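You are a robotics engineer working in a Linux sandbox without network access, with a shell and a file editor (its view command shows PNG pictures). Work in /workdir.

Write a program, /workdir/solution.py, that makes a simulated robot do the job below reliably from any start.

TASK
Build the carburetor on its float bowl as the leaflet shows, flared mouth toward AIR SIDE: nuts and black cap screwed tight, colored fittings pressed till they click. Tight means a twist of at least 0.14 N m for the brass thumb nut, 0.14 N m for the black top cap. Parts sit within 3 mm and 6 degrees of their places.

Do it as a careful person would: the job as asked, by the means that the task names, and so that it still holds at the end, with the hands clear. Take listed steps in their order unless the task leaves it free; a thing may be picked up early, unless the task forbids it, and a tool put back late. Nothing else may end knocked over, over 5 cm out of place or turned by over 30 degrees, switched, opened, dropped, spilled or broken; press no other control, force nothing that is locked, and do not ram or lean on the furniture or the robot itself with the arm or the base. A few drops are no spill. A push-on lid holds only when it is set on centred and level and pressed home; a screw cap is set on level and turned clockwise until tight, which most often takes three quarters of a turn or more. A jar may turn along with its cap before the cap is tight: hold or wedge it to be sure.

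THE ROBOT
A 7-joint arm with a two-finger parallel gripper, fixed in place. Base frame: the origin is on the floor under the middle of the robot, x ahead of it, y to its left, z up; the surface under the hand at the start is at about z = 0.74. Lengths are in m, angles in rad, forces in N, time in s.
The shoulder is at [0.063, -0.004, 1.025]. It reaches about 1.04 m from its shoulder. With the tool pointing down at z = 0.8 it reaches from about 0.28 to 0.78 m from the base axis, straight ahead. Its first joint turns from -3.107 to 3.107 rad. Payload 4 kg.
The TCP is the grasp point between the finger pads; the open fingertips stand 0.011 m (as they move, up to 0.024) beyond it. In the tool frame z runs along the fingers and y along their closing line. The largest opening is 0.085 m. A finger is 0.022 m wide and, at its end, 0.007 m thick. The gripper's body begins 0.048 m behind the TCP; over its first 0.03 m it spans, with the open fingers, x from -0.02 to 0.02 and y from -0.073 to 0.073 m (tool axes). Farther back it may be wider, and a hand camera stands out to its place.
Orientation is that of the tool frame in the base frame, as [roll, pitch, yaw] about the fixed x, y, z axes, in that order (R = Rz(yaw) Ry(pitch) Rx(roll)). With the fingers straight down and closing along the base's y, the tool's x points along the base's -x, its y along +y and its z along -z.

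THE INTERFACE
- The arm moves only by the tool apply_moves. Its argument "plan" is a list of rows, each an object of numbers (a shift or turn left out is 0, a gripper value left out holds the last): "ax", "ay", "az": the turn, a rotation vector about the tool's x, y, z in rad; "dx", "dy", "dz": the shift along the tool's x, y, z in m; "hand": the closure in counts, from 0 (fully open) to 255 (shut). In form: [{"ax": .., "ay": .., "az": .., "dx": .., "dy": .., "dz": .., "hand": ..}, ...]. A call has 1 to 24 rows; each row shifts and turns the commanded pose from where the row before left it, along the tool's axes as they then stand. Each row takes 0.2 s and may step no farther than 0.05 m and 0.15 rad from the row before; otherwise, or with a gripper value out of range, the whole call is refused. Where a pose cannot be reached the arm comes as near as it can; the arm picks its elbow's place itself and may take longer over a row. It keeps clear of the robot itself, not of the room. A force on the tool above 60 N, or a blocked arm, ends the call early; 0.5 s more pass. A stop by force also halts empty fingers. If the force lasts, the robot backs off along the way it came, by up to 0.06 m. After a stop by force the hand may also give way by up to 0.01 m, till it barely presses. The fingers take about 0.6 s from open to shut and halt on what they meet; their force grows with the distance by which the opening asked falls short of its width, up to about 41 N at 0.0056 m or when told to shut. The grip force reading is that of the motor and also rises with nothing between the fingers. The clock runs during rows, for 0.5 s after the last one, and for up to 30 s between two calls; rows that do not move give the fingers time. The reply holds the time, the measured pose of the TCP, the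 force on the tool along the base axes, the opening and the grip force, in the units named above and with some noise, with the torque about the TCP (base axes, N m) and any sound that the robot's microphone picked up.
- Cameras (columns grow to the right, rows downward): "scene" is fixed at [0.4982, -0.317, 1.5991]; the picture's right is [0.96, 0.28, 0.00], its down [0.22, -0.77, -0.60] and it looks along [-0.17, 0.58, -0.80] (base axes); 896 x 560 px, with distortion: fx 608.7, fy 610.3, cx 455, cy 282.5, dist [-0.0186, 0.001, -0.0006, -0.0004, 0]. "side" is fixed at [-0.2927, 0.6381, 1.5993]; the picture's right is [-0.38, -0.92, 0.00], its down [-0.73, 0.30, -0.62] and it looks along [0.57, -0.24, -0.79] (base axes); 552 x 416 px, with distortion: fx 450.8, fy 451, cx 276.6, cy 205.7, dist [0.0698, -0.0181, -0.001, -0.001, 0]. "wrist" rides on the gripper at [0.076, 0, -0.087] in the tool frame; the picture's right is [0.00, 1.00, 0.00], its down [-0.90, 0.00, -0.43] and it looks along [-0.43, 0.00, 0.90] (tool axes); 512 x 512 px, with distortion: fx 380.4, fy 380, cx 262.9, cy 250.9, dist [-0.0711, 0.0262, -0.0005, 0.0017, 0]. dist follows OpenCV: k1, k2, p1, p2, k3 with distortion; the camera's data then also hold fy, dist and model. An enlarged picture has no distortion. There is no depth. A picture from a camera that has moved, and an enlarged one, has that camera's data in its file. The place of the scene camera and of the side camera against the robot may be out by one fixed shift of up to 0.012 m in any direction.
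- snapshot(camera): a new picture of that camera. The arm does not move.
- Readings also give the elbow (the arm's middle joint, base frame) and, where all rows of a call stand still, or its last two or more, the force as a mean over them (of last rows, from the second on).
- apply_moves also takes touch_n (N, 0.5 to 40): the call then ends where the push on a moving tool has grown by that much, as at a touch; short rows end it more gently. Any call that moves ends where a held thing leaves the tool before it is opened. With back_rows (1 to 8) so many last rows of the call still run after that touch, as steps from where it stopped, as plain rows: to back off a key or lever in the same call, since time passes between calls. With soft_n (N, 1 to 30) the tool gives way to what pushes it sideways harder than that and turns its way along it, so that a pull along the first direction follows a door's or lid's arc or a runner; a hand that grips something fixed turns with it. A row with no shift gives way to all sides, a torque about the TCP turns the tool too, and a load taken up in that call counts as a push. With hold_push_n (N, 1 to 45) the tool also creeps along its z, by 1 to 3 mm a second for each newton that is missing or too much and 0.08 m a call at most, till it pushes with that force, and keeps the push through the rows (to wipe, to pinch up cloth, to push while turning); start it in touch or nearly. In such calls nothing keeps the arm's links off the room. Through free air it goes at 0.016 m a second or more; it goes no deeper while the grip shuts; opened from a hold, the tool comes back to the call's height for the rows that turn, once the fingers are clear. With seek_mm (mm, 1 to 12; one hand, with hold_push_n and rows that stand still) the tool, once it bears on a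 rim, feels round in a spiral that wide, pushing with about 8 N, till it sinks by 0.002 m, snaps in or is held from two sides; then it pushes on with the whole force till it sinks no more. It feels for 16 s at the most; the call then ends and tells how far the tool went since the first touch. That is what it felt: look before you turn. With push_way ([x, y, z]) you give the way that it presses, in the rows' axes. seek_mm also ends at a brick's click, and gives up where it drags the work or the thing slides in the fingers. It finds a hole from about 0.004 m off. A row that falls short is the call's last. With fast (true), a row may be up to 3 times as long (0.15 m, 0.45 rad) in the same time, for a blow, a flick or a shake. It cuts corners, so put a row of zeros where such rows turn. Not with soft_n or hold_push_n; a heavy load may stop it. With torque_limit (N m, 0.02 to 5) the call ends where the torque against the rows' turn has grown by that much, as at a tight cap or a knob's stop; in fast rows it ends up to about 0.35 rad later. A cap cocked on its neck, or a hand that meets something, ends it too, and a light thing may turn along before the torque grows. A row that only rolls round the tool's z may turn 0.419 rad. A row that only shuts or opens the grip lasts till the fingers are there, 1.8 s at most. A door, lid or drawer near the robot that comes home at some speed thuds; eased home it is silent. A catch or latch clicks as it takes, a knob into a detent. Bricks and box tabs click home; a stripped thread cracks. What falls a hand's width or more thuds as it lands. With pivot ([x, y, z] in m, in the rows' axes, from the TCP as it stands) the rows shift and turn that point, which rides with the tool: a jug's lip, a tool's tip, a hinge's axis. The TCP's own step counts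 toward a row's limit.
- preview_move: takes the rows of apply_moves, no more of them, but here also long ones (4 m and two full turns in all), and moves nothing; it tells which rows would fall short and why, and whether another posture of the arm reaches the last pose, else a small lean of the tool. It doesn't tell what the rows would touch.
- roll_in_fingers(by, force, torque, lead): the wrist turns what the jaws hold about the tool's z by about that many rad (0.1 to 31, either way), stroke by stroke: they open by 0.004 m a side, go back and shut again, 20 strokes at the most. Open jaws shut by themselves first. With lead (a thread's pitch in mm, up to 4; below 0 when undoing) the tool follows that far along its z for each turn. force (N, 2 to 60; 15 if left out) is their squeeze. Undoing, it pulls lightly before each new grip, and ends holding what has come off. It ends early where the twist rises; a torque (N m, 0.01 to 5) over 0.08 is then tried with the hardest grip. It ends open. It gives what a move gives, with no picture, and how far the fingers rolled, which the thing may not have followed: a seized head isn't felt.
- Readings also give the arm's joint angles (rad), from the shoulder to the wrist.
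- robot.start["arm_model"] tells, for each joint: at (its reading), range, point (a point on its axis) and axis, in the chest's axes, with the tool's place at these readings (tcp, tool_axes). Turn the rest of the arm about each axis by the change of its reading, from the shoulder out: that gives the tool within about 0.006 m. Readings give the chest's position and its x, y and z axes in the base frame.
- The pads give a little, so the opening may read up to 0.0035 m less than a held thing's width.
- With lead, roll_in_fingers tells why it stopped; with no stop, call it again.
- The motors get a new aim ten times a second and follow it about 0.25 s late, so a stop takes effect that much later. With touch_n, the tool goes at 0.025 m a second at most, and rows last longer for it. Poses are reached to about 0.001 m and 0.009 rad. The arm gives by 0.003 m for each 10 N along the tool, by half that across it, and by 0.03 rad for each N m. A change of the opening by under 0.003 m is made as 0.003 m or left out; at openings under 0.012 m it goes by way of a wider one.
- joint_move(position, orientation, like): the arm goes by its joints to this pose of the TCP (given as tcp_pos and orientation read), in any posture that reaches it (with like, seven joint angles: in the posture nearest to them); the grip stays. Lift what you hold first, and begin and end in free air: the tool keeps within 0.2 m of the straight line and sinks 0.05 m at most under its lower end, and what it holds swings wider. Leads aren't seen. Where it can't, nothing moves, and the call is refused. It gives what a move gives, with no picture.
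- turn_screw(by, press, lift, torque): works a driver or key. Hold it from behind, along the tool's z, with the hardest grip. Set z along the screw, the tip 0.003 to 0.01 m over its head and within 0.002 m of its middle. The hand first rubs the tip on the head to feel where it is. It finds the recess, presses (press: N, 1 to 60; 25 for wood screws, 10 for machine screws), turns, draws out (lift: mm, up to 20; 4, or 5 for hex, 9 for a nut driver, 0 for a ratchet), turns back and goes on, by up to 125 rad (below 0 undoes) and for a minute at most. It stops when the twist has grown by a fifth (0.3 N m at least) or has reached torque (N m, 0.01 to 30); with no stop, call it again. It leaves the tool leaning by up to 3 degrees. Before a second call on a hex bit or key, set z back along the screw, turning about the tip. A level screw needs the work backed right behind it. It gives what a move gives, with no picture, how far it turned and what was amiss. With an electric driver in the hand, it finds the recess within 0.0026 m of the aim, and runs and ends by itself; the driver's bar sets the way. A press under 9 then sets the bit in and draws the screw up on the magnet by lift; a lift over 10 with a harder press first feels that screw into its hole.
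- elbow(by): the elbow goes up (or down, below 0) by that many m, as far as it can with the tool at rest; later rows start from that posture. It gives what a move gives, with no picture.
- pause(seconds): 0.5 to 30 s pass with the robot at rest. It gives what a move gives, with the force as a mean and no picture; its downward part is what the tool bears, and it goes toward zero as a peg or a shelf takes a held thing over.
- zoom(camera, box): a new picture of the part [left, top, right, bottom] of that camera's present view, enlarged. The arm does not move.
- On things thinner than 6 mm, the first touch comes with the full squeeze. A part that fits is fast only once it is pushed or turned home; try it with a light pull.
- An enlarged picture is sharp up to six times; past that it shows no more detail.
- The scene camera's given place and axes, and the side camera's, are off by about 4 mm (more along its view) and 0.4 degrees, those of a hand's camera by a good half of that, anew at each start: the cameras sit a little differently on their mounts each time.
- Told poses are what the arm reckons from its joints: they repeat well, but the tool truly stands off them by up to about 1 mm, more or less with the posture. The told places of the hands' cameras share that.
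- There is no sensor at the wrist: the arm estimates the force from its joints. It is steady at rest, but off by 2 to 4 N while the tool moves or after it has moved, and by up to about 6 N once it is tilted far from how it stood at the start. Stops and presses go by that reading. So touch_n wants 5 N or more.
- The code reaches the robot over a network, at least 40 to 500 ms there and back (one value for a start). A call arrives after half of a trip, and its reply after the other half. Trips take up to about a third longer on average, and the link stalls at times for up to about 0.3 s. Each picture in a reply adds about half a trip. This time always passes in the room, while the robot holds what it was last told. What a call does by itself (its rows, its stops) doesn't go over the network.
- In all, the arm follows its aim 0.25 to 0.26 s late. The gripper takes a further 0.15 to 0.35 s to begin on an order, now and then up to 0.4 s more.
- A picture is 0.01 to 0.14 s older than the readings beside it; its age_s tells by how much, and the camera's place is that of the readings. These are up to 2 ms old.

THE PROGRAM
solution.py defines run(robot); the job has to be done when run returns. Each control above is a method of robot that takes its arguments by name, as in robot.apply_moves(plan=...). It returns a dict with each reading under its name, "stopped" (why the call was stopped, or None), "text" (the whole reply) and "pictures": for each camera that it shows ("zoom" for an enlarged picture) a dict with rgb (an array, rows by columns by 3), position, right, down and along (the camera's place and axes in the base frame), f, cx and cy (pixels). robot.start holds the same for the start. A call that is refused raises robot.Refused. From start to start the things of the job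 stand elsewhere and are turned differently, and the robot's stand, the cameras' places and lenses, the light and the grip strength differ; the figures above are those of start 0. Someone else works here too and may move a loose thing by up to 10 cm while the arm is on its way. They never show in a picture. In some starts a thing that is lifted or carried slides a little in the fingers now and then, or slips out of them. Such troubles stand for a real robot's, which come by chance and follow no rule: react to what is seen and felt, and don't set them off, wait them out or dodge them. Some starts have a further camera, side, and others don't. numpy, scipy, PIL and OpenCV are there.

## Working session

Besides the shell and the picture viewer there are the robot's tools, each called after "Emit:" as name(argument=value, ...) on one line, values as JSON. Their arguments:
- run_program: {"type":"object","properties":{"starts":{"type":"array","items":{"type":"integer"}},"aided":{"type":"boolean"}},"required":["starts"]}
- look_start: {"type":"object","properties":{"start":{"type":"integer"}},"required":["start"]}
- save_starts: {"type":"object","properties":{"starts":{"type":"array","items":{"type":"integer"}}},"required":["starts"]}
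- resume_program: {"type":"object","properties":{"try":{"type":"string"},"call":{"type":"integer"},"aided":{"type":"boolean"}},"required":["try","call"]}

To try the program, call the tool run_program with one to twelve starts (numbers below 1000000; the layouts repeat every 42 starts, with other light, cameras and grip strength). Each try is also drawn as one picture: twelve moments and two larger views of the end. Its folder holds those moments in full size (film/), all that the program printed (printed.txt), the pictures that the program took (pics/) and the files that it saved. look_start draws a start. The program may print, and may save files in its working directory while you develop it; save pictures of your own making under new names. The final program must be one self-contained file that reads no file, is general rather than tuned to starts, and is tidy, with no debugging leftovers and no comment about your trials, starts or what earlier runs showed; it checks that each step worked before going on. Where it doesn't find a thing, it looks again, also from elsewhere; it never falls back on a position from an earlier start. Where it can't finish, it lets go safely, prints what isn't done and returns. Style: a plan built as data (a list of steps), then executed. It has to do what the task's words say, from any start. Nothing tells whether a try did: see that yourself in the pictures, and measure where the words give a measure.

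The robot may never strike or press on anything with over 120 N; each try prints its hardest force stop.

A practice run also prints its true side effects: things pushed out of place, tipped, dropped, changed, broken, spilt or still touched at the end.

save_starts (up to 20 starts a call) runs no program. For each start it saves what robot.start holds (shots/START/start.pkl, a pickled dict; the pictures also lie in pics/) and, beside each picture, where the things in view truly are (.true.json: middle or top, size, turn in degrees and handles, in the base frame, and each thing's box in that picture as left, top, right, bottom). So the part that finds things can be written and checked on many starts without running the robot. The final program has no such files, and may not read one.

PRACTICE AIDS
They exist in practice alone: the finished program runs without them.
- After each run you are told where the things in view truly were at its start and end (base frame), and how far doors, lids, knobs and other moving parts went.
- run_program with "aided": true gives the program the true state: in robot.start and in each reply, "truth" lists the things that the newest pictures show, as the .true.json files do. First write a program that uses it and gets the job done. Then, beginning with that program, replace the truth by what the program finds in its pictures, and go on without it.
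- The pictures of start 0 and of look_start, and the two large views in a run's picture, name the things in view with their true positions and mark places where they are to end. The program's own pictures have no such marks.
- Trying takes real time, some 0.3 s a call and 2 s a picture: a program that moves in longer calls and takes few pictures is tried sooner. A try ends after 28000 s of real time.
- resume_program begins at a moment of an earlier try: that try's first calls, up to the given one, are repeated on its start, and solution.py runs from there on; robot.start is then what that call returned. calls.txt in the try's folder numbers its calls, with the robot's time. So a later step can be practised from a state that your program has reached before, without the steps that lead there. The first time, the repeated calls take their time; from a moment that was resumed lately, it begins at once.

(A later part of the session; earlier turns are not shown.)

```bash
cd /workdir && cat dev/src/30_arm.py && cat dev/src/60_planner.py
```

```text
# ----------------------------------------------------------------- the arm

WIDEST = 85 * MM


def fingertip(opening):
    """How far the fingertips stand beyond the TCP."""
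    return np.interp(opening / MM, (0, 22, 45, 65, 85), (24, 24.2, 22, 17.7, 11)) * MM


@cache
def hand_shape(opening):
    """Blocks round the fingers, the gripper, its camera and the wrist."""
    half, tip = opening / 2 / MM, fingertip(opening) / MM
    hand = Shape()
    for side in (-1, 1):
        for wide, inner, outer, back, front in ((11, half, half + 7.5, tip - 38, tip),
                                                (8, half, half + 13, tip - 40, tip - 7),
                                                (14, half, half + 28, tip - 54, tip - 39),
                                                (20, 0, max(63, half + 32), -104, tip - 66),
                                                (20, half, half + 32, tip - 66, tip - 54)):
            hand.block(None, (-wide, side * inner, back), (wide, side * outer, front))
    hand.block(None, (-53, -17, -125), (98, 17, -84))
    hand.block(None, (0, -48, -165), (77, 48, -138))
    for x, y in ((47, 24), (24, 47), (40, 40)):
        hand.block(None, (-x, -y, -360), (x, y, -100))
    return hand


@cache
def releasing_shape(width):
    """The room that the hand needs to hold a part of this width and to let it go."""
    hand = Shape()
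    hand.blocks = hand_shape(width).blocks[:10] + hand_shape(width + 7 * MM).blocks
    return hand


def pointing(heading, lean=0.0):
    """The tool pointing down with its camera toward heading and its fingers leaning that way."""
    return spin(Z, heading) @ spin(Y, np.pi - lean) @ spin(Z, np.pi)


def straight(start, goal, step=0.045, turn=0.14):
    """Poses on the straight way from start to goal, without the start."""
    move = untwist(inv(start) @ goal)
    count = 1 + int(max(norm(move[:3]) / step, norm(move[3:]) / turn))
    return [start @ twist(move * (k + 1) / count) for k in range(count)]


class Arm:
    """The robot, with the pose that it was last told (aim) and the pose that it reads (tool)."""

    def __init__(self, robot):
        self.robot = robot
        model = robot.start["arm_model"]
        chest = pose(np.array(robot.start["chest axes"]).T, robot.start["chest position"])
        joints, tcp = put(chest, model["point"]), put(chest, model["tcp"])
        self.shoulder = np.r_[joints[0, :2], joints[1, 2]]
        self.links = norm(np.diff([self.shoulder, joints[3], joints[5], tcp], axis=0))
        self.limits = np.array(model["range"])
        self.sounds = []
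        self.read(robot.start)
        self.aim, self.opening = self.tool, WIDEST

    def read(self, reply):
        self.sounds += filter(None, [reply.get("heard")])
        self.tool = pose(Rotation.from_euler("xyz", reply["orientation"]).as_matrix(), reply["tcp_pos"])
        self.joints, self.width, self.pinch = np.array(reply["joint angles"]), reply["gripper_width"], reply["grasp_force"]
        self.force, self.torque = np.array(reply["ft_force"]), np.array(reply["torque"])
        return reply["stopped"]

    def outward(self, point):
        return heading_of(point - self.shoulder)

    def forward(self, q):
        upper = spin(Z, q[0]) @ spin(Y, q[1])
        fore = upper @ spin(Z, -q[2]) @ spin(Y, q[3])
        tool = fore @ spin(Z, -q[4]) @ spin(Y, q[5]) @ spin(Z, np.pi - q[6])
        return pose(tool, self.shoulder + self.links @ [upper[:, 2], fore[:, 2], tool[:, 2]])

    def solve(self, poses):
        """Joint angles with the elbow up for each pose, and how awkward they are (inf: out of reach)."""
        poses = np.reshape(poses, (-1, 4, 4))
        upper, fore, hand = self.links
        wrist = poses[:, :3, 3] - hand * poses[:, :3, 2] - self.shoulder
        span, out = norm(wrist), unit(wrist)
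        q1 = np.arctan2(out[:, 1], out[:, 0])
        q2 = np.arccos(out[:, 2]) - np.arccos(np.clip((upper ** 2 + span ** 2 - fore ** 2) / (2 * upper * span), -1, 1))
        q4 = np.arccos(np.clip((span ** 2 - upper ** 2 - fore ** 2) / (2 * upper * fore), -1, 1))
        rest = (spin(Z, q1) @ spin(Y, q2 + q4)).transpose(0, 2, 1) @ poses[:, :3, :3]
        q5 = -np.arctan2(rest[:, 1, 2], rest[:, 0, 2])
        q6 = np.arccos(np.clip(rest[:, 2, 2], -1, 1))
        q7 = wrap(np.pi - np.arctan2(rest[:, 2, 1], -rest[:, 2, 0]))
        q = np.stack([q1, q2, 0 * q1, q4, q5, q6, q7], 1)
        room = np.minimum(q - self.limits[:, 0], self.limits[:, 1] - q)
        cost = 2 * (np.maximum(0.7 - room, 0) ** 2).sum(1) + 0.1 * q5 ** 2 + 0.02 * q7 ** 2
        cost[(room.min(1) < 0.1) | (q4 < 0.25) | (q6 < 0.25) | (abs(q5) > 1.7) | (norm(wrist[:, :2]) < 0.17)] = np.inf
        return q, cost

    def swing(self, way):
        """The tool's poses as the arm goes by its joints from where it is through these poses."""
        joints, poses = np.vstack([self.joints, self.solve(way)[0]]), []
        error = (self.aim - self.forward(self.joints))[:3, 3]
        for a, b in zip(joints, joints[1:]):
            shares = np.linspace(0, 1, 3 + int(abs(b - a) @ (40, 40, 20, 30, 15, 15, 7)))[1:]
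            poses += [shift(error * (1 - t)) @ self.forward(a + (b - a) * t) for t in shares]
            error = np.zeros(3)
        return poses

    def reaches(self, poses):
        return np.isfinite(self.solve(poses)[1])

    def follow(self, path, **options):
        """Go through the poses; tells why the arm stopped, if it did."""
        for first in range(0, len(path), 24):
            part = path[first:first + 24]
            rows = [dict(zip(("dx", "dy", "dz", "ax", "ay", "az"), map(float, untwist(inv(a) @ b))))
                    for a, b in zip([self.aim] + part, part)]
            stopped = self.read(self.robot.apply_moves(plan=rows, **options))
            self.aim = part[-1]
            if stopped:
                self.aim = self.tool
                return stopped
        return None

    def slide(self, goal, step=0.02, **options):
        return self.follow(straight(self.aim, goal, step), **options)

    def roll_back(self, goal):
        """Go to a pose near by that lies back round the tool's own axis."""
        angle = (heading_of((inv(goal) @ self.aim)[:3, 0]) + 0.1) % (2 * np.pi) - 0.1
        way = [goal @ turned(Z, turn) for turn in np.linspace(angle, 0, 2 + int(angle / 0.4))]
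        return self.follow(straight(self.aim, way[0]) + way[1:])

    def go(self, goal):
        """Go by the joints; tells why the arm stopped, if it did."""
        angles, joints = Rotation.from_matrix(goal[:3, :3]).as_euler("xyz").tolist(), self.solve(goal)[0][0].tolist()
        try:
            stopped = self.read(self.robot.joint_move(position=goal[:3, 3].tolist(), orientation=angles, like=joints))
        except self.robot.Refused:
            way = [self.aim] + self.swing([goal])[1:-1:2] + [goal]
            return self.follow([T for a, b in zip(way, way[1:]) for T in straight(a, b)])
        self.aim = self.tool if stopped else goal
        return stopped

    def jaws(self, opening):
        self.opening = float(np.clip(opening, 0, WIDEST))
        self.read(self.robot.apply_moves(plan=[{"hand": round(255 * (1 - self.opening / WIDEST))}]))


# ------------------------------------------------------- grasps and free ways

HOVER, SPARE = 65 * MM, 11 * MM
MARGINS = (5 * MM, 2.5 * MM, 0.8 * MM)
AROUND = np.array([turned(Z, k * 15 * DEG) for k in range(24)])
FLIGHTS = ((0.1, 1), (0.16, 1), (0.16, 0.45), (0.22, 1), (0.22, 0.45), (0.36, 1), (0.36, 0.45))  # height and farthest reach
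SIDESTEPS = [shift(far * level(k * 45 * DEG) + up * Z) for far, up, k in product((0.04, 0.09), (0.01, 0.04), range(8))]


def raised(T, height):
    return shift(height * Z) @ T


def backed(T, distance):
    return T @ shift(-distance * Z)


def lowest(shape, T):
    return put(T, shape.corners)[:, 2].min()


class Space:
    """What the hand has to keep clear of."""

    def __init__(self, scene, without=None):
        flat = without and without.kind is GASKET  # to take it off the table, the fingertips have to touch that
        self.floor = scene.table + (-1.5 if flat else 0.8) * MM
        skins = [put(thing.pose, thing.kind.shape.skin) for thing in scene.others(without)]
        self.points = np.vstack([scene.clutter, *skins]).astype(np.float32)

    def gap(self, T, hand, enough):
        """The least distance between the hand at this pose and the things, up to enough."""
        corners = put(T, hand.corners)
        low, high = (corners.min(0) - enough).astype(np.float32), (corners.max(0) + enough).astype(np.float32)
        near = self.points[self.points[:, 2] > low[2]]
        for k in (0, 1):
            near = near[(near[:, k] > low[k]) & (near[:, k] < high[k])]
        near = put(inv(T), near)
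        near = near[((near > hand.corners.min(0) - enough) & (near < hand.corners.max(0) + enough)).all(1)]
        for low, high, _ in hand.blocks if len(near) else ():
            enough = min(enough, norm(np.maximum(np.maximum(low - near, near - high), 0)).min())
        return enough

    def clear(self, poses, hand, margin):
        return all(lowest(hand, T) > self.floor and self.gap(T, hand, margin) >= margin for T in poses)


@dataclass
class Grasp:
    """The tool's pose in a part's frame. Grasps with the same key differ by a turn about a round part's axis only.

    give: how much narrower the part can get by turning between the shutting fingers.
    """
    pose: np.ndarray
    width: float
    lean: float = 0
    cost: float = 0
    key: tuple = ()
    give: float = 0


@cache
def grasps_of(kind):
    grasps = []
    for rank, grip in enumerate(kind.grips):
        first, last = grip.zone
        stretch = np.linspace(first, last, 41)
        lines = [level(k * 15 * DEG) for k in range(24)] if grip.across is None else [grip.across, -grip.across]
        for lean, height, past in product(range(-180, 180, 15), np.arange(first - 6.5, last + 6, 1.5), (-2.5, -1.2, 0, 2.5, 4, 6)):
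            sin, cos = np.sin(lean * DEG), np.cos(lean * DEG)
            if past and abs(sin) < 0.6:
                continue
            behind_tip, aside = (stretch - height) * cos + past, (stretch - height) * sin
            covered = (behind_tip > 1.2) & (behind_tip < 36) & (abs(aside) < 10)
            bite = covered.mean() * (last - first)
            if bite < 0.5 * grip.bite or bite > grip.bite + 12:
                continue
            cost = 1.5 * max(1 - bite / grip.bite, 0) + 0.03 * max(bite - grip.bite, 0) + 0.3 * bool(rank) + 0.6 * bool(grip.at[1])
            cost += 0.5 * max(1 - behind_tip[covered].mean() / grip.depth, 0)
            if abs(sin) > 0.6:
                cost += 0.02 * abs(stretch[covered].mean() - np.clip(kind.shape.middle[2] / MM, first, last))
            for number, line in enumerate(lines):
                ahead = np.cross(line, Z)
                along = sin * ahead - cos * Z
                point = np.c_[ahead, line, Z] @ (*grip.at, height) * MM + (past * MM - fingertip(grip.width * MM)) * along
                key = (rank, lean, height, past, number if kind.sides == 1 else 0)
                grasps.append(Grasp(pose(np.c_[np.cross(line, along), line, along], point), grip.width * MM, abs(lean), cost, key))
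    length = 2 * kind.shape.middle[2]
    for along, line, past in product(AROUND[:, :3, 0], (Z, -Z), (0, 2, 4, 6)) if kind.sides == 0 else ():
        point = length / 2 * Z + (past * MM - fingertip(length)) * along
        tool = pose(np.c_[np.cross(line, along), line, along], point)
        grasps.append(Grasp(tool, length, 90, 1.4 - 0.15 * past, ("ends", past, line[2])))
    return grasps


def squared(thing):
    """The same thing in the frame that suits planning: the upper end up if both are alike, y level if it is round."""
    T, kind = thing.pose, thing.kind
    if kind.reversible and T[2, 2] < -0.3:
        T = reversed_pose(kind, T)
    if kind.sides == 0 and abs(T[2, 2]) < 0.9:
        side = unit(np.cross(Z, T[:3, 2]))
        T = pose(np.c_[np.cross(side, T[:3, 2]), side, T[:3, 2]], T[:3, 3])
    return T


def reversed_pose(kind, T):
    return T @ shift(2 * kind.shape.middle[2] * Z) @ turned(X, np.pi)


@dataclass
class Place:
    """Poses that would all do for a part; the rest is as in Step, but in m."""
    poses: np.ndarray
    entry: float = 0
    stop: float = 0
    drop: float = 0
    lean: float = 180
    screwed: bool = False
    onto: Thing = None


class Planner:
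    def __init__(self, arm, scene):
        self.arm, self.scene = arm, scene

    def seat(self, step):
        onto = self.scene.the(step.onto)
        poses = onto.pose @ shift(np.array(step.seat) * MM) @ AROUND[::24 // (step.kind.sides or 24)]
        return Place(poses, step.entry * MM, step.stop * MM, step.drop * MM, step.lean, step.way == "screw", onto)

    def free_spots(self, thing, reach):
        """Roomy spots on the table at about this reach, the best first."""
        spots = self.scene.top[self.scene.on_table(self.scene.top, 0.06)]
        off = abs(norm((spots - self.arm.shoulder)[:, :2]) - reach)
        spots, off = spots[off < 0.13], off[off < 0.13]
        room = cKDTree(Space(self.scene, thing).points[:, :2]).query(spots[:, :2])[0]
        order = np.argsort(0.3 * off + 0.03 * norm(spots - thing.middle) - np.minimum(room, 0.11))
        chosen = []
        for spot, free in zip(spots[order], room[order]):
            if free > thing.kind.shape.reach + 0.015 and all(norm(spot - other) > 0.08 for other in chosen):
                chosen.append(np.r_[spot[:2], self.scene.table])
        return chosen[:4]

    def leads_on(self, thing, T, places):
        """Whether a part at this pose could be taken on to one of the places with room to spare."""
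        present, thing.pose = thing.pose, T
        onward = self.grasp(thing, places, MARGINS[:1])
        thing.pose = present
        return onward is not None

    def upright_places(self, thing, seat):
        """Places to stand a part up from which it can go to its seat, the best first."""
        kind, rack, places = thing.kind, self.scene.the(RACK), []
        for number in (1, 2, 3) if 0 < kind.peg < 20 else (0,) if kind.peg else ():
            hole = self.scene.hole(number)
            if all(norm((other.middle - hole)[:2]) > 15 * MM for other in self.scene.things if other is not rack):
                places.append(Place(shift(hole - kind.peg * MM * Z) @ AROUND, kind.peg * MM, drop=0.5 * kind.peg * MM, onto=rack))
        for spot in self.free_spots(thing, 0.52) if UPRIGHT in kind.tilts else ():
            facing = shift(spot) @ turned(Z, self.arm.outward(spot)) @ AROUND @ kind.rests[0]
            places += [Place(facing, drop=MM)] if kind.sides == 0 else [Place(T[None]) for T in facing[::6]]
        return (place for place in places if self.leads_on(thing, place.poses[0], [seat]))

    def lying_places(self, thing, seat):
        """Places to lay a part down from which it can go to its seat or be stood up."""
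        rests = [rest for rest in thing.kind.rests if abs(rest[2, 2]) < 0.5]
        for rest, spot, aside in product(rests, self.free_spots(thing, 0.6), (0, -45, 45, -90, 90)):
            T = shift(spot) @ turned(Z, self.arm.outward(spot) + np.pi + aside * DEG - heading_of(rest[:3, 2])) @ rest
            if self.leads_on(thing, T, chain([seat], self.upright_places(thing, seat))):
                yield Place(T @ AROUND if thing.kind.sides == 0 else T[None], drop=5 * MM)

    def next_move(self, thing, step):
        """The grasp and the place for a part's next move toward its seat, or None."""
        seat = self.seat(step)
        direct = [] if thing.kind is SLIDE and thing.pose[2, 2] < 0.9 else [seat]  # its ends are best told apart when it stands
        for margins in (MARGINS[:2], MARGINS[2:]):
            for places in (direct, islice(self.upright_places(thing, seat), 4), islice(self.lying_places(thing, seat), 4)):
                if move := self.grasp(thing, places, margins):
                    return move
            if move := self.pinch(thing, margins[-1]):
                return move
        return None

    def arcs(self, T, width, space, margin, rise=0.0):
        """The free turns of the hand about its own axis here that will do for screwing: the first pose and the angle of each."""
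        middle = T @ turned(Z, self.arm.solve(T)[0][0, 6])
        angles = np.arange(-150, 151, 10) * DEG
        hand = releasing_shape(width)
        poses = [middle @ turned(Z, angle) for angle in angles]
        free = [reached and space.clear([P], hand, margin) and self.arm.reaches(raised(P, rise))[0]
                for P, reached in zip(poses, self.arm.reaches(poses))]
        runs = [run for run, in ndimage.find_objects(ndimage.label(free)[0])]
        return [(poses[run.start], np.ptp(angles[run])) for run in runs if np.ptp(angles[run]) > 35 * DEG]

    def delivery(self, place, hold, width, space, margin):
        """The part's pose at a place for this hold (the tool in the part's frame), and how far over it the hand stays clear."""
        tools = place.poses @ hold
        over = np.array([raised(T, place.entry + 15 * MM) for T in tools])
        cost = self.arm.solve(tools)[1] + self.arm.solve(over)[1] + np.where(tools[:, 2, 2] < -0.3, 0, np.inf)
        hand = releasing_shape(width)
        if place.screwed and np.isfinite(cost.min()):
            arcs = self.arcs(tools[cost.argmin()], width, space, margin, place.entry + 15 * MM)
            return (max(arcs, key=lambda arc: round(arc[1], 2))[0] @ inv(hold), 0) if arcs else None
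        for k in np.argsort(cost)[:np.isfinite(cost).sum()]:
            if space.clear([raised(tools[k], place.drop), over[k], backed(over[k], 30 * MM)], hand, margin):
                height = place.drop
                while height > 0 and space.clear([raised(tools[k], max(height - MM, 0))], hand, min(margin, 1.5 * MM)):
                    height = max(height - MM, 0)
                return place.poses[k], height
        return None

    def fingertips_on(self, part):
        """The tool's pose at which the shut fingers stand on top of a part, with most room round them."""
        space, top = Space(self.scene, part), put(part.pose, part.kind.shape.top * Z)
        tools = np.array([pose(pointing(heading), top + fingertip(0) * Z) @ shift(aside * MM * Y)
                          for heading, aside in product(np.arange(0, 360, 15) * DEG, (0, -3, 3))])
        room = np.array([space.gap(raised(T, -2 * MM), hand_shape(0), 4 * MM) for T in tools])
        cost = self.arm.solve(tools)[1] + 0.1 * between(tools[:, :3, 0], self.arm.tool[:3, 0])
        cost += (0.4 * norm(tools[:, :2, 3] - top[:2]) - room) / MM
        return tools[cost.argmin()]

    def way_out(self, thing, T):
        """The tool's poses that take a gripped part off its rest."""
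        racked = thing.kind.peg and thing.pose[2, 2] > 0.9
        up = raised(T, (thing.kind.peg * bool(racked) + 10) * MM)
        return [up, backed(up, 35 * MM)]

    def grasp(self, thing, places, margins=MARGINS):
        """The best grasp with which a part can be taken and brought to one of the places, and that place; or None."""
        frames = [squared(thing)]
        if thing.kind.reversible and abs(frames[0][2, 2]) < 0.3:
            frames.append(squared(Thing(thing.kind, reversed_pose(thing.kind, frames[0]))))
        options = [(frame, grasp) for frame in frames for grasp in grasps_of(thing.kind)]
        tools = np.array([frame @ grasp.pose for frame, grasp in options])
        kept = np.flatnonzero((tools[:, 2, 2] < -0.4) & (abs(tools[:, 2, 1]) < 0.72))
        if not len(kept):
            return None
        tools, lean = tools[kept], np.arccos(-tools[kept, 2, 2].clip(-1, 1))
        cost = np.array([options[k][1].cost for k in kept]) + 0.5 * lean ** 2 + 0.3 * (lean > 0.1) + 2.5 * abs(tools[:, 2, 1])
        cost += self.arm.solve(tools)[1]
        cost[~self.arm.reaches(tools @ shift(-HOVER * Z))] = np.inf
        around, without = Space(self.scene), Space(self.scene, thing)
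        for width in {grasp.width for _, grasp in options}:
            tips = np.vstack([hand_shape(width).corners, hand_shape(width + SPARE).corners])
            low = (tools[:, 2, :3] @ tips.T).min(1) + tools[:, 2, 3] < without.floor
            cost[low & np.array([options[k][1].width == width for k in kept])] = np.inf

        @cache
        def takes(k, margin):
            width = options[kept[k]][1].width
            out, hand = self.way_out(thing, tools[k]), hand_shape(width + SPARE)
            return (without.clear([backed(tools[k], back * HOVER) for back in (0, 0.25, 0.6, 1)] + out, hand, margin)
                    and without.clear([tools[k]], hand_shape(width), 0.8 * MM)
                    and around.gap(tools[k], hand, MM) > 0.8 * MM and self.arm.reaches(out).all())

        order = np.argsort(cost)[:np.isfinite(cost).sum()]
        for place in places if any(takes(k, margins[-1]) for k in order) else ():
            for margin in margins:
                delivered = {}
                for k in order:
                    frame, grasp = options[kept[k]]
                    if grasp.lean > place.lean or delivered.get(grasp.key) is False or not takes(k, margin):
                        continue
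                    delivered[grasp.key] = self.delivery(place, grasp.pose, grasp.width, without, min(margin, 2 * MM)) is not None
                    if delivered[grasp.key]:
                        thing.pose = frame
                        return grasp, place
        return None

    def pinch(self, thing, margin):
        """Any grasp that will lift a hemmed-in part off the table, and a place for it in the open; or None."""
        around, without, table = Space(self.scene), Space(self.scene, thing), self.scene.table
        middle, corners, narrowest = thing.middle, thing.corners, thing.kind.grips[0].width * MM
        if corners[:, 2].min() > table + 3 * MM or norm((without.points - middle)[:, :2]).min() > 0.07:
            return None
        grasps = []
        for heading, lean, roll, aside in product(range(0, 360, 15), (0, -15, 15, -30, 30), (0, -10, 10), (0, -4, 4, -8, 8)):
            axes = pointing(heading * DEG, lean * DEG) @ spin(X, roll * DEG)
            span = (corners - middle) @ axes[:, 1]
            width = round(np.ptp(span), 3)
            if width + SPARE > WIDEST:
                continue
            tools = (pose(axes, middle + axes @ (aside * MM, span.min() + width / 2, past * MM - fingertip(width)))
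                     for past in (5, 3, 1))
            for T in islice((T for T in tools if lowest(hand_shape(width + SPARE), T) > table + 1.5 * MM), 1):
                cost = 0.1 * abs(aside) + 0.01 * abs(lean) + 0.03 * abs(roll) + 0.05 * (T[2, 3] - table) / MM
                grasps.append(Grasp(inv(thing.pose) @ T, width, cost=cost, give=max(width - narrowest, 0)))
        turns = np.array([swung(thing.pose, thing.kind.shape, k * 15 * DEG) for k in range(24)])
        places = [Place(shift((spot - middle) * (1, 1, 0)) @ turns, drop=MM) for spot in self.free_spots(thing, 0.55)]
        for room, grasp in product((2 * margin, margin), sorted(grasps, key=lambda grasp: grasp.cost)):
            T, hand = thing.pose @ grasp.pose, hand_shape(grasp.width + SPARE)
            way = [backed(T, back * HOVER) for back in (0, 0.25, 0.6, 1)] + self.way_out(thing, T)
            if without.clear(way, hand, room) and around.clear([T], hand, 0.8 * MM) and self.arm.reaches(way).all():
                for place in places:
                    if self.delivery(place, grasp.pose, grasp.width, without, 2 * MM):
                        return grasp, place
        return None

    def route(self, goal, hand, held, hold):
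        """Poses to go by, joint by joint, so as to come to the goal without touching anything."""
        arm, space = self.arm, Space(self.scene, held)
        moving = [(hand, np.eye(4))] + ([(held.kind.shape.boxed, inv(hold))] if held else [])
        ends = [min(space.gap(T @ at, shape, 0.03) for shape, at in moving) for T in (arm.aim, goal)]

        def over_table(T):
            return min(lowest(shape, T @ at) for shape, at in moving) - self.scene.table

        def lifted(T, height, radius):
            T = raised(T, max(height - over_table(T), 0))
            inward = -level(arm.outward(T[:3, 3]))
            T = shift(inward * max(norm((T[:3, 3] - arm.shoulder)[:2]) - radius, 0)) @ T
            return next((P for P in (shift(inward * k * 0.02) @ T for k in range(20)) if arm.reaches(P)[0]), T)

        def passes(T, margin):
            near = [0.6 * gap + 0.15 * norm((T - end)[:3, 3]) for gap, end in zip(ends, (arm.aim, goal))]
            return all(space.clear([T @ at], shape, min(margin, *near)) for shape, at in moving)

        def apart(T, other):
            return [T] if norm((T - other)[:3, 3]) > 5 * MM else []

        def ways(start, end):
            short = norm((end - start)[:2, 3]) < 0.1 or min(over_table(start), over_table(end)) > 0.09
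            middles = [[]] * int(short) + [apart(lifted(start, *how), start) + apart(lifted(end, *how), end) for how in FLIGHTS]
            return [apart(start, arm.aim) + middle + apart(end, goal) + [goal] for middle in middles]

        plain = product((0.02, 0.008, 0.002), ways(arm.aim, goal))
        detours = ((margin, way) for margin, aside in product((0.008, 0.002), SIDESTEPS)
                   for way in ways(aside @ arm.aim, goal) + ways(arm.aim, aside @ goal))
        for margin, way in chain(plain, detours):
            if arm.reaches(way).all() and all(passes(T, margin) for T in arm.swing(way)):
                return way
        raise Trouble("no free way for the hand")
```

```bash
cd /workdir && cat dev/src/80_builder.py
```

```text
# ------------------------------------------------------------------ the work

TOUCH, BEARING, FIRM_PINCH, HARDEST_PRESS, TIGHT = 6, 22, 42, 50, 0.14
SEATED = np.array([3 * MM, 6 * DEG, 5.5 * DEG])
FEELING_ROUND = np.vstack([np.zeros((2, 3)), 1.2 * MM * circle(Z, 5), 2.4 * MM * circle(Z, 8)])


class Builder(Finder):
    """Carries out the steps of the plan."""

    def __init__(self, robot):
        super().__init__(robot)
        self.gripped, self.plainness = None, 1.0

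    def measure_hold(self, view):
        """Measure how the held part sits in the fingers, in which it may have slid down or swung."""
        part, across = self.held, view.tool[:3, 1]
        down = unit(across[2] * across - Z)
        axes, pads = np.c_[np.cross(across, down), across, down], put(view.tool, (fingertip(self.grip) - 5 * MM) * Z)
        expected = view.tool @ inv(self.gripped)
        spins, rocks = part.kind is BODY, part.kind is VENT or self.grip < 8 * MM
        part.pose, met = fit(part.kind.shape, expected, [view], (0.6, 0.5, 2, 0.5 + 4 * rocks, 1.2, 0.5 + 2 * spins), axes)
        needed = max(met + 0.15, 0.8 * self.plainness)
        slips = product((0, 3, 7, 12), (0, -8, 8, -20, 20), (0, -5, 5) if spins else (0,))
        for slid, angle, turn in slips if met < 0.8 * self.plainness else ():
            guess = shift(slid * MM * down) @ about(pads, across, angle * DEG) @ expected @ turned(Z, turn * DEG)
            T, share = fit(part.kind.shape, guess, [view], (1.5, 0.5, 3, 1 + 4 * rocks, 6, 1 + 2 * spins), axes)
            if share - 0.004 * abs(angle) > needed:
                part.pose, met, needed = T, share, share
        self.hold = inv(part.pose) @ view.tool
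        change = untwist(inv(expected) @ part.pose)
        self.note("hold", round(float(met), 2), untwist(inv(view.tool) @ part.pose @ self.gripped) / np.repeat((MM, DEG), 3))
        if norm(change[:3]) > 2 * MM or norm(change[3:]) > 3 * DEG:
            self.gripped = self.hold

    def pick(self, thing, grasp):
        arm = self.arm
        self.spread(grasp.width + SPARE)
        self.travel(backed(thing.pose @ grasp.pose, HOVER))
        self.confirm(thing)
        self.moved(arm.slide(backed(thing.pose @ grasp.pose, 0.6 * HOVER)))
        for _ in range(2):
            if not arm.slide(thing.pose @ grasp.pose, 3 * MM, touch_n=TOUCH):
                break
        self.plainness = self.confirm(thing)
        off = put(inv(arm.tool), thing.middle) - put(inv(grasp.pose), thing.kind.shape.middle)
        self.note("off", off / MM)
        if norm(off) > 4 * MM:
            raise Lost(f"the fingers did not get round the {thing.kind.name}")
        arm.jaws(grasp.width - grasp.give - thing.kind.squeeze * MM)
        if not -grasp.give - 5 * MM < arm.width - grasp.width < 5 * MM:
            arm.jaws(grasp.width + SPARE)
            raise Lost(f"the fingers missed the {thing.kind.name}")
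        self.held, self.grip = thing, arm.width
        self.hold = self.gripped = shift(grasp.pose[:3, :3] @ (off * (-1, 0, -1))) @ grasp.pose
        self.moved(None)
        for T in self.planner.way_out(thing, arm.aim):
            self.moved(arm.slide(T, 6 * MM))
        self.measure_hold(self.camera.look(thing.corners))

    def line_up(self, place):
        """Bring the held part just over its place; gives its pose there, and how far over that it is to be let go."""
        part, space = self.held, Space(self.scene, self.held)
        ways = (self.planner.delivery(replace(place, drop=place.drop + more * MM), self.hold, self.grip, space, margin * MM)
                for margin, more in ((2, 0), (0.8, 0), (0.8, 2), (0, 2)))
        seat, height = next(filter(None, ways), (None, None))
        if seat is None:
            raise Trouble(f"there is no room to put the {part.kind.name} in its place")
        self.travel(raised(seat @ self.hold, place.entry + 15 * MM))
        planned = seat
        for gap in (4 * MM, 2 * MM):
            view = self.camera.look(np.vstack([part.corners, ball(seat[:3, 3] + place.entry * Z, 30 * MM)]))
            self.measure_hold(view)
            if place.onto:
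                known = place.onto.pose
                self.measure(place.onto, [view], 0.6, (1.5, 1, 0.7, 0.5))
                seat, place.onto.pose = place.onto.pose @ inv(known) @ planned, known
                self.note("onto", (seat - planned)[:3, 3] / MM)
            self.moved(self.arm.slide(raised(seat @ self.hold, place.entry + gap), 5 * MM))
        return seat, height

    def over(self, seat):
        """How far the held part is over its seat."""
        return (self.arm.tool @ inv(self.hold) - seat)[2, 3]

    def lower(self, place):
        """Bring the held part down into its place, feeling round for it if it catches; gives its pose there."""
        arm, part = self.arm, self.held
        seat, height = self.line_up(place)
        for tried, aside in enumerate(FEELING_ROUND):
            def tool(over):
                return shift(aside) @ raised(seat @ self.hold, over)

            if tried:
                self.moved(arm.slide(raised(arm.tool, 5 * MM)))
                self.measure_hold(self.camera.look(part.corners))
                self.moved(arm.slide(tool(self.over(seat))))
            for push, aim in ((TOUCH, height or -2 * MM), (2 * TOUCH, height - 7 * MM)):
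                arm.slide(tool(aim), 1.5 * MM, touch_n=push)
                self.moved(None)
                self.note("over", self.over(seat) / MM)
                if self.over(seat) < max(height, place.stop) + 2.5 * MM:
                    if push > TOUCH:
                        arm.slide(tool(max(self.over(seat), height)))
                    if tried and place.onto and part.kind.peg and self.inspect(part, raised(seat, self.over(seat)), 0)[0] > 4 * MM:
                        raise Trouble(f"the {part.kind.name} went beside its hole")
                    return seat
        raise Trouble(f"the {part.kind.name} does not go into its place")

    def let_go(self, T):
        arm, part = self.arm, self.held
        arm.jaws(self.grip + 8 * MM)
        part.pose, part.score, self.held = T, 1, None
        self.moved(arm.slide(backed(arm.aim, 45 * MM), 8 * MM))

    def set_aside(self):
        """Put the held part down on a free spot of the table, at rest if it can be, else as it hangs in the fingers."""
        arm, part, shape = self.arm, self.held, self.held.kind.shape
        self.moved(arm.slide(raised(arm.aim, 0.07)))
        spots, space = self.planner.free_spots(part, 0.55), Space(self.scene, part)
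        places = [Place(shift(spot) @ AROUND @ rest, drop=MM) for rest, spot in product(part.kind.rests, spots)]
        for spot in spots:
            T = pose(pointing(arm.outward(spot))) @ inv(self.hold)
            low = min(lowest(shape, T), lowest(releasing_shape(self.grip), T @ self.hold) - MM)
            places.append(Place((shift(spot - np.r_[put(T, shape.middle)[:2], low]) @ T)[None], drop=MM))
        for place in places:
            if self.planner.delivery(place, self.hold, self.grip, space, MM):
                return self.let_go(self.lower(place))

    def press(self, part):
        """Push a fitting home with the tips of the shut fingers, harder and harder till it clicks."""
        arm = self.arm
        arm.jaws(0)
        T = self.planner.fingertips_on(part)
        self.travel(raised(T, 15 * MM))
        idle = arm.force[2]
        arm.slide(raised(T, -3 * MM), 1.5 * MM, touch_n=TOUCH)
        for _ in range(16):
            push, off = arm.force[2] - idle, (arm.tool - T)[:3, 3]
            self.note("pressed", off / MM, arm.force, arm.sounds)
            if self.clicked() or push > HARDEST_PRESS or norm(off[:2]) > 3 * MM or off[2] < -4 * MM:
                break
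            if arm.follow([shift((*-off[:2], -3.5 * MM)) @ arm.aim]):
                break
        self.moved(arm.follow(straight(arm.aim, T, 8 * MM) + straight(T, raised(T, 45 * MM), 15 * MM)))
        return self.clicked() or push > HARDEST_PRESS

    def clicked(self):
        return any(word in str(self.arm.sounds) for word in ("snap", "click"))

    def let_twist(self):
        """Turn on a little, open the fingers and turn on again; gives the torque that went with the grip."""
        arm, torques = self.arm, []
        for number, angle in enumerate((10, 3, 3, 1, 1, 1)):
            if number == 3:
                arm.jaws(self.grip + 7 * MM)
            arm.follow([arm.aim @ turned(Z, angle * DEG)])
            torques.append(arm.torque[2])
        self.note("twist", np.mean(torques[:3]) - np.mean(torques[3:]), np.array(torques) * 100)
        return np.mean(torques[:3]) - np.mean(torques[3:])

    def arc_here(self, T):
        """The free turn of the hand at this place that begins nearest to how it is turned now: its first pose and its angle."""
        space = Space(self.scene, self.held)
        for margin in (2 * MM, 0.5 * MM):
            for first, angle in self.planner.arcs(T, self.grip, space, margin):
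                if between(first[:3, 0], self.arm.aim[:3, 0]) < 25 * DEG:
                    return first, angle - 5 * DEG
        raise Trouble(f"there is no room to turn the {self.held.kind.name}")

    def bear_round(self, seat, start, arc):
        """Turn a nut on with the fingertips bearing on its rim, which twists it as hard as the firmest pinch does.

        Tells whether they bore on it through two whole strokes.
        """
        arm, opening, strokes = self.arm, 15 * MM, []
        top = raised(start, self.held.kind.shape.top + fingertip(opening) - (start - seat)[2, 3])
        while sum(strokes) < 2 and len(strokes) < 6:
            arm.slide(raised(arm.aim, (top - arm.aim)[2, 3] + 6 * MM), 10 * MM)
            arm.aim = arm.tool
            arm.jaws(opening)
            arm.roll_back(raised(top, 4 * MM))
            idle = arm.force[2]
            for depth in range(4, 20, 3):
                if arm.force[2] - idle < BEARING:
                    arm.follow([raised(top, -depth * MM)] * 2)
            self.note("bearing", arm.force, arm.width / MM, (arm.tool - top)[:3, 3] / MM)
            arm.follow([arm.aim @ turned(Z, turn) for turn in np.linspace(0, arc, 2 + int(arc / 0.25))])
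            self.note("borne", arm.force, arm.width / MM, (arm.tool - top)[:3, 3] / MM)
            strokes.append(arm.force[2] - idle > 0.6 * BEARING)
        arm.slide(raised(arm.aim, (top - arm.aim)[2, 3] + 6 * MM), 10 * MM)
        return sum(strokes) == 2

    def screw(self, seat, pitch):
        """Turn the held part home, stroke by stroke, till the mean twist of six strokes shows it tight; tells whether it did."""
        arm, part, hold = self.arm, self.held, self.hold
        grip = part.kind.grips[0]
        deep = pose(pointing(0), ((grip.zone[1] - grip.bite - 1) * MM + fingertip(self.grip)) * Z)
        start, full_arc = self.arc_here(seat @ deep)
        arc = full_arc - between(start[:3, 0], arm.aim[:3, 0])
        first = height = self.over(seat)
        twists = []
        while True:
            nearly_home = height < pitch * arc / (2 * np.pi) + 0.5 * MM
            angle = arc - 19 * DEG * nearly_home
            starting, height = height > first - MM, max(height - pitch * angle / (2 * np.pi), 0)
            low = raised(seat, height - (1.5 if starting else 0.4) * MM)
            turns = np.linspace(0, angle, 2 + int(angle / (0.14 if starting else 0.3)))
            arm.follow([low @ turned(Z, -turn) @ hold for turn in turns], torque_limit=0.4)
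            if nearly_home:
                weak = part.kind is NUT and arm.pinch < FIRM_PINCH
                twists.append(self.let_twist())
                tight = len(twists) >= 6 and min(np.mean(twists[-6:]), np.mean(twists[-3:])) > TIGHT
                if tight or len(twists) == 30:
                    borne = weak and self.bear_round(seat, start, full_arc)
                    return tight or borne and np.mean(twists[-15:]) > TIGHT / 2
            else:
                arm.jaws(self.grip + 7 * MM)
            hold, arc = inv(seat) @ start, full_arc
            arm.roll_back(raised(seat, height) @ hold)
            arm.jaws(0 if part.kind is NUT or len(twists) >= 12 else self.grip - part.kind.squeeze * MM)
            self.moved(None)

    def square_up(self, part, seat):
        """Push on a float's inner face with the edges of both fingertips, which turns it square on its pin."""
        arm, opening, lean = self.arm, 20 * MM, 32 * DEG
        out = unit((seat - self.scene.the(BOWL).pose)[:3, 3] * (1, 1, 0))
        along, across = -np.cos(lean) * Z - np.sin(lean) * out, np.cos(lean) * out - np.sin(lean) * Z
        edge = seat[:3, 3] + (FLOAT.shape.top - 3 * MM) * Z - 15.5 * MM * out
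        point = edge - fingertip(opening) * along - 11 * MM * across
        space = Space(self.scene, part)
        tools = [pose(np.c_[x, np.cross(along, x), along], point) for x in (across, -across)]
        tools = [T for T in tools
                 if space.clear([raised(T, 8 * MM), raised(T, 35 * MM)], hand_shape(opening), 2 * MM) and arm.reaches(T)[0]]
        if tools:
            T = tools[arm.solve(tools)[1].argmin()]
            self.spread(opening)
            self.travel(raised(T, 35 * MM))
            self.moved(arm.slide(raised(T, 6 * MM)))
            arm.slide(T, MM, touch_n=1.5 * TOUCH)
            arm.slide(shift(4 * MM * out) @ arm.aim, 0.7 * MM, touch_n=1.5 * TOUCH)
            self.note("squared", (arm.tool - T)[:3, 3] @ out / MM, (arm.tool - T)[2, 3] / MM, arm.force)
            self.moved(arm.follow([raised(T, MM), raised(T, 8 * MM), raised(T, 35 * MM)]))

    def inspect(self, part, seat, count):
        """Measure a part that should be on its seat, in so many further views.

        Gives how far its top is off, how far it leans and how far it is turned, or inf if it does not show there.
        """
        kind, top = part.kind, shift(part.kind.shape.top * Z)
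        views = [self.camera.look(part.corners)] + (self.views_of(part.corners, count, 0.18 + kind.shape.reach) if count else [])
        play = 0.7 if len(views) == 1 else 2
        fits = [fit(kind.shape, raised(seat, height * MM) @ turned(Z, turn * DEG), views,
                    (play, play, 3, 2 * play, 2 * play, 6 * bool(kind.sides)), screens=self.screens(part)) + (height,)
                for height, turn in product((0, 4, 8, 14, 20), (0, -7, 7) if kind is FLOAT else (0,))]
        part.pose, met, _ = max(fits, key=lambda entry: entry[1] - 0.005 * entry[2])
        off = untwist(inv(seat @ top) @ part.pose @ top)
        self.note("check", round(float(met), 2), off / np.repeat((MM, DEG), 3))
        return np.array([norm(off[:3]), norm(off[3:5]), abs(off[5])]) if met > 0.5 else np.full(3, np.inf)

    def mount(self, step, place):
        """Put the held part in its place and fasten it."""
        self.arm.sounds.clear()
        part, seat = self.held, self.lower(place)
        fast = step.way == "screw" and self.screw(seat, step.pitch * MM)
        self.let_go(seat)
        self.finish(step, part, seat, fast)

    def finish(self, step, part, seat, fast=False):
        """Press or square up a part that is on its seat, as the step asks, and make sure that it sits there."""
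        if step.way == "press":
            fast = self.clicked() or self.press(part) or self.press(part)
        allowed = 2 * SEATED if fast else SEATED
        off = self.inspect(part, seat, 2 * (step.kind in (FLOAT, BODY)))
        for _ in range(3 * (step.way == "square")):
            if off[0] < 2 * allowed[0] and off[2] > 2.5 * DEG:
                self.square_up(part, seat)
                off = self.inspect(part, seat, 2)
        if (off > allowed).any():
            part.pose = seat
            off = self.inspect(part, seat, 3)
        if (off > allowed).any():
            raise Trouble(f"the {step.kind.name} does not sit in its place")
        part.pose, part.loose = part.pose if step.kind is BODY else seat, False
        if step.way in ("screw", "press") and not fast:
            print(f"Not sure that this is fast: {step.name}")

    def do(self, step):
        """Bring a part to its seat, by way of other places if it has to be taken anew; after trouble, begin again."""
        part, troubles = None, 0
        for _ in range(16):
            try:
                part = self.find(step.kind, part)
                for seat in self.planner.seat(step).poses if step.way == "set" else ():
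                    if cKDTree(put(seat, step.kind.shape.corners)).query(part.corners)[0].max() < 2.5 * MM:
                        return self.finish(step, part, seat)
                move = self.planner.next_move(part, step)
                if not move:
                    raise (Hopeless if troubles > 1 else Trouble)(f"there is no room to take the {step.kind.name}")
                grasp, place = move
                self.note("grasp", grasp.key, grasp.give)
                self.pick(part, grasp)
                if place.onto and place.onto.kind is step.onto:
                    return self.mount(step, place)
                self.let_go(self.lower(place))
            except Hopeless:
                raise
            except (Trouble, self.robot.Refused) as trouble:
                print(f"{step.name}: {trouble}")
                self.note("trouble", trouble)
                troubles += 1
                self.free_hand()
                if troubles == 8 or self.held:
                    break
        raise Trouble(f"the {step.kind.name} could not be mounted")

    def free_hand(self):
        """Put down what the hand holds, and draw it back if there is room behind it."""
        for _ in range(3):
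            with suppress(Trouble, self.robot.Refused):
                self.moved(None)
                if self.held:
                    self.set_aside()
        back, space, hand = backed(self.arm.aim, 45 * MM), Space(self.scene, self.held), self.hand()
        if self.arm.reaches(back)[0] and space.clear([back], hand, space.gap(self.arm.aim, hand, 5 * MM)):
            self.arm.slide(back, 10 * MM)

    def stand_clear(self):
        self.free_hand()
        with suppress(Trouble):
            self.travel(pose(pointing(self.heading), 0.42 * level(self.heading) + (self.scene.table + 0.33) * Z))


def run(robot):
    builder, left = Builder(robot), list(PLAN)
    try:
        builder.survey()
        while left:
            builder.do(left[0])
            print(f"Done: {left.pop(0).name}")
    except (Trouble, robot.Refused) as trouble:
        print(f"Stopped: {trouble}. Not done: {'; '.join(step.name for step in left)}.")
    builder.stand_clear()
```

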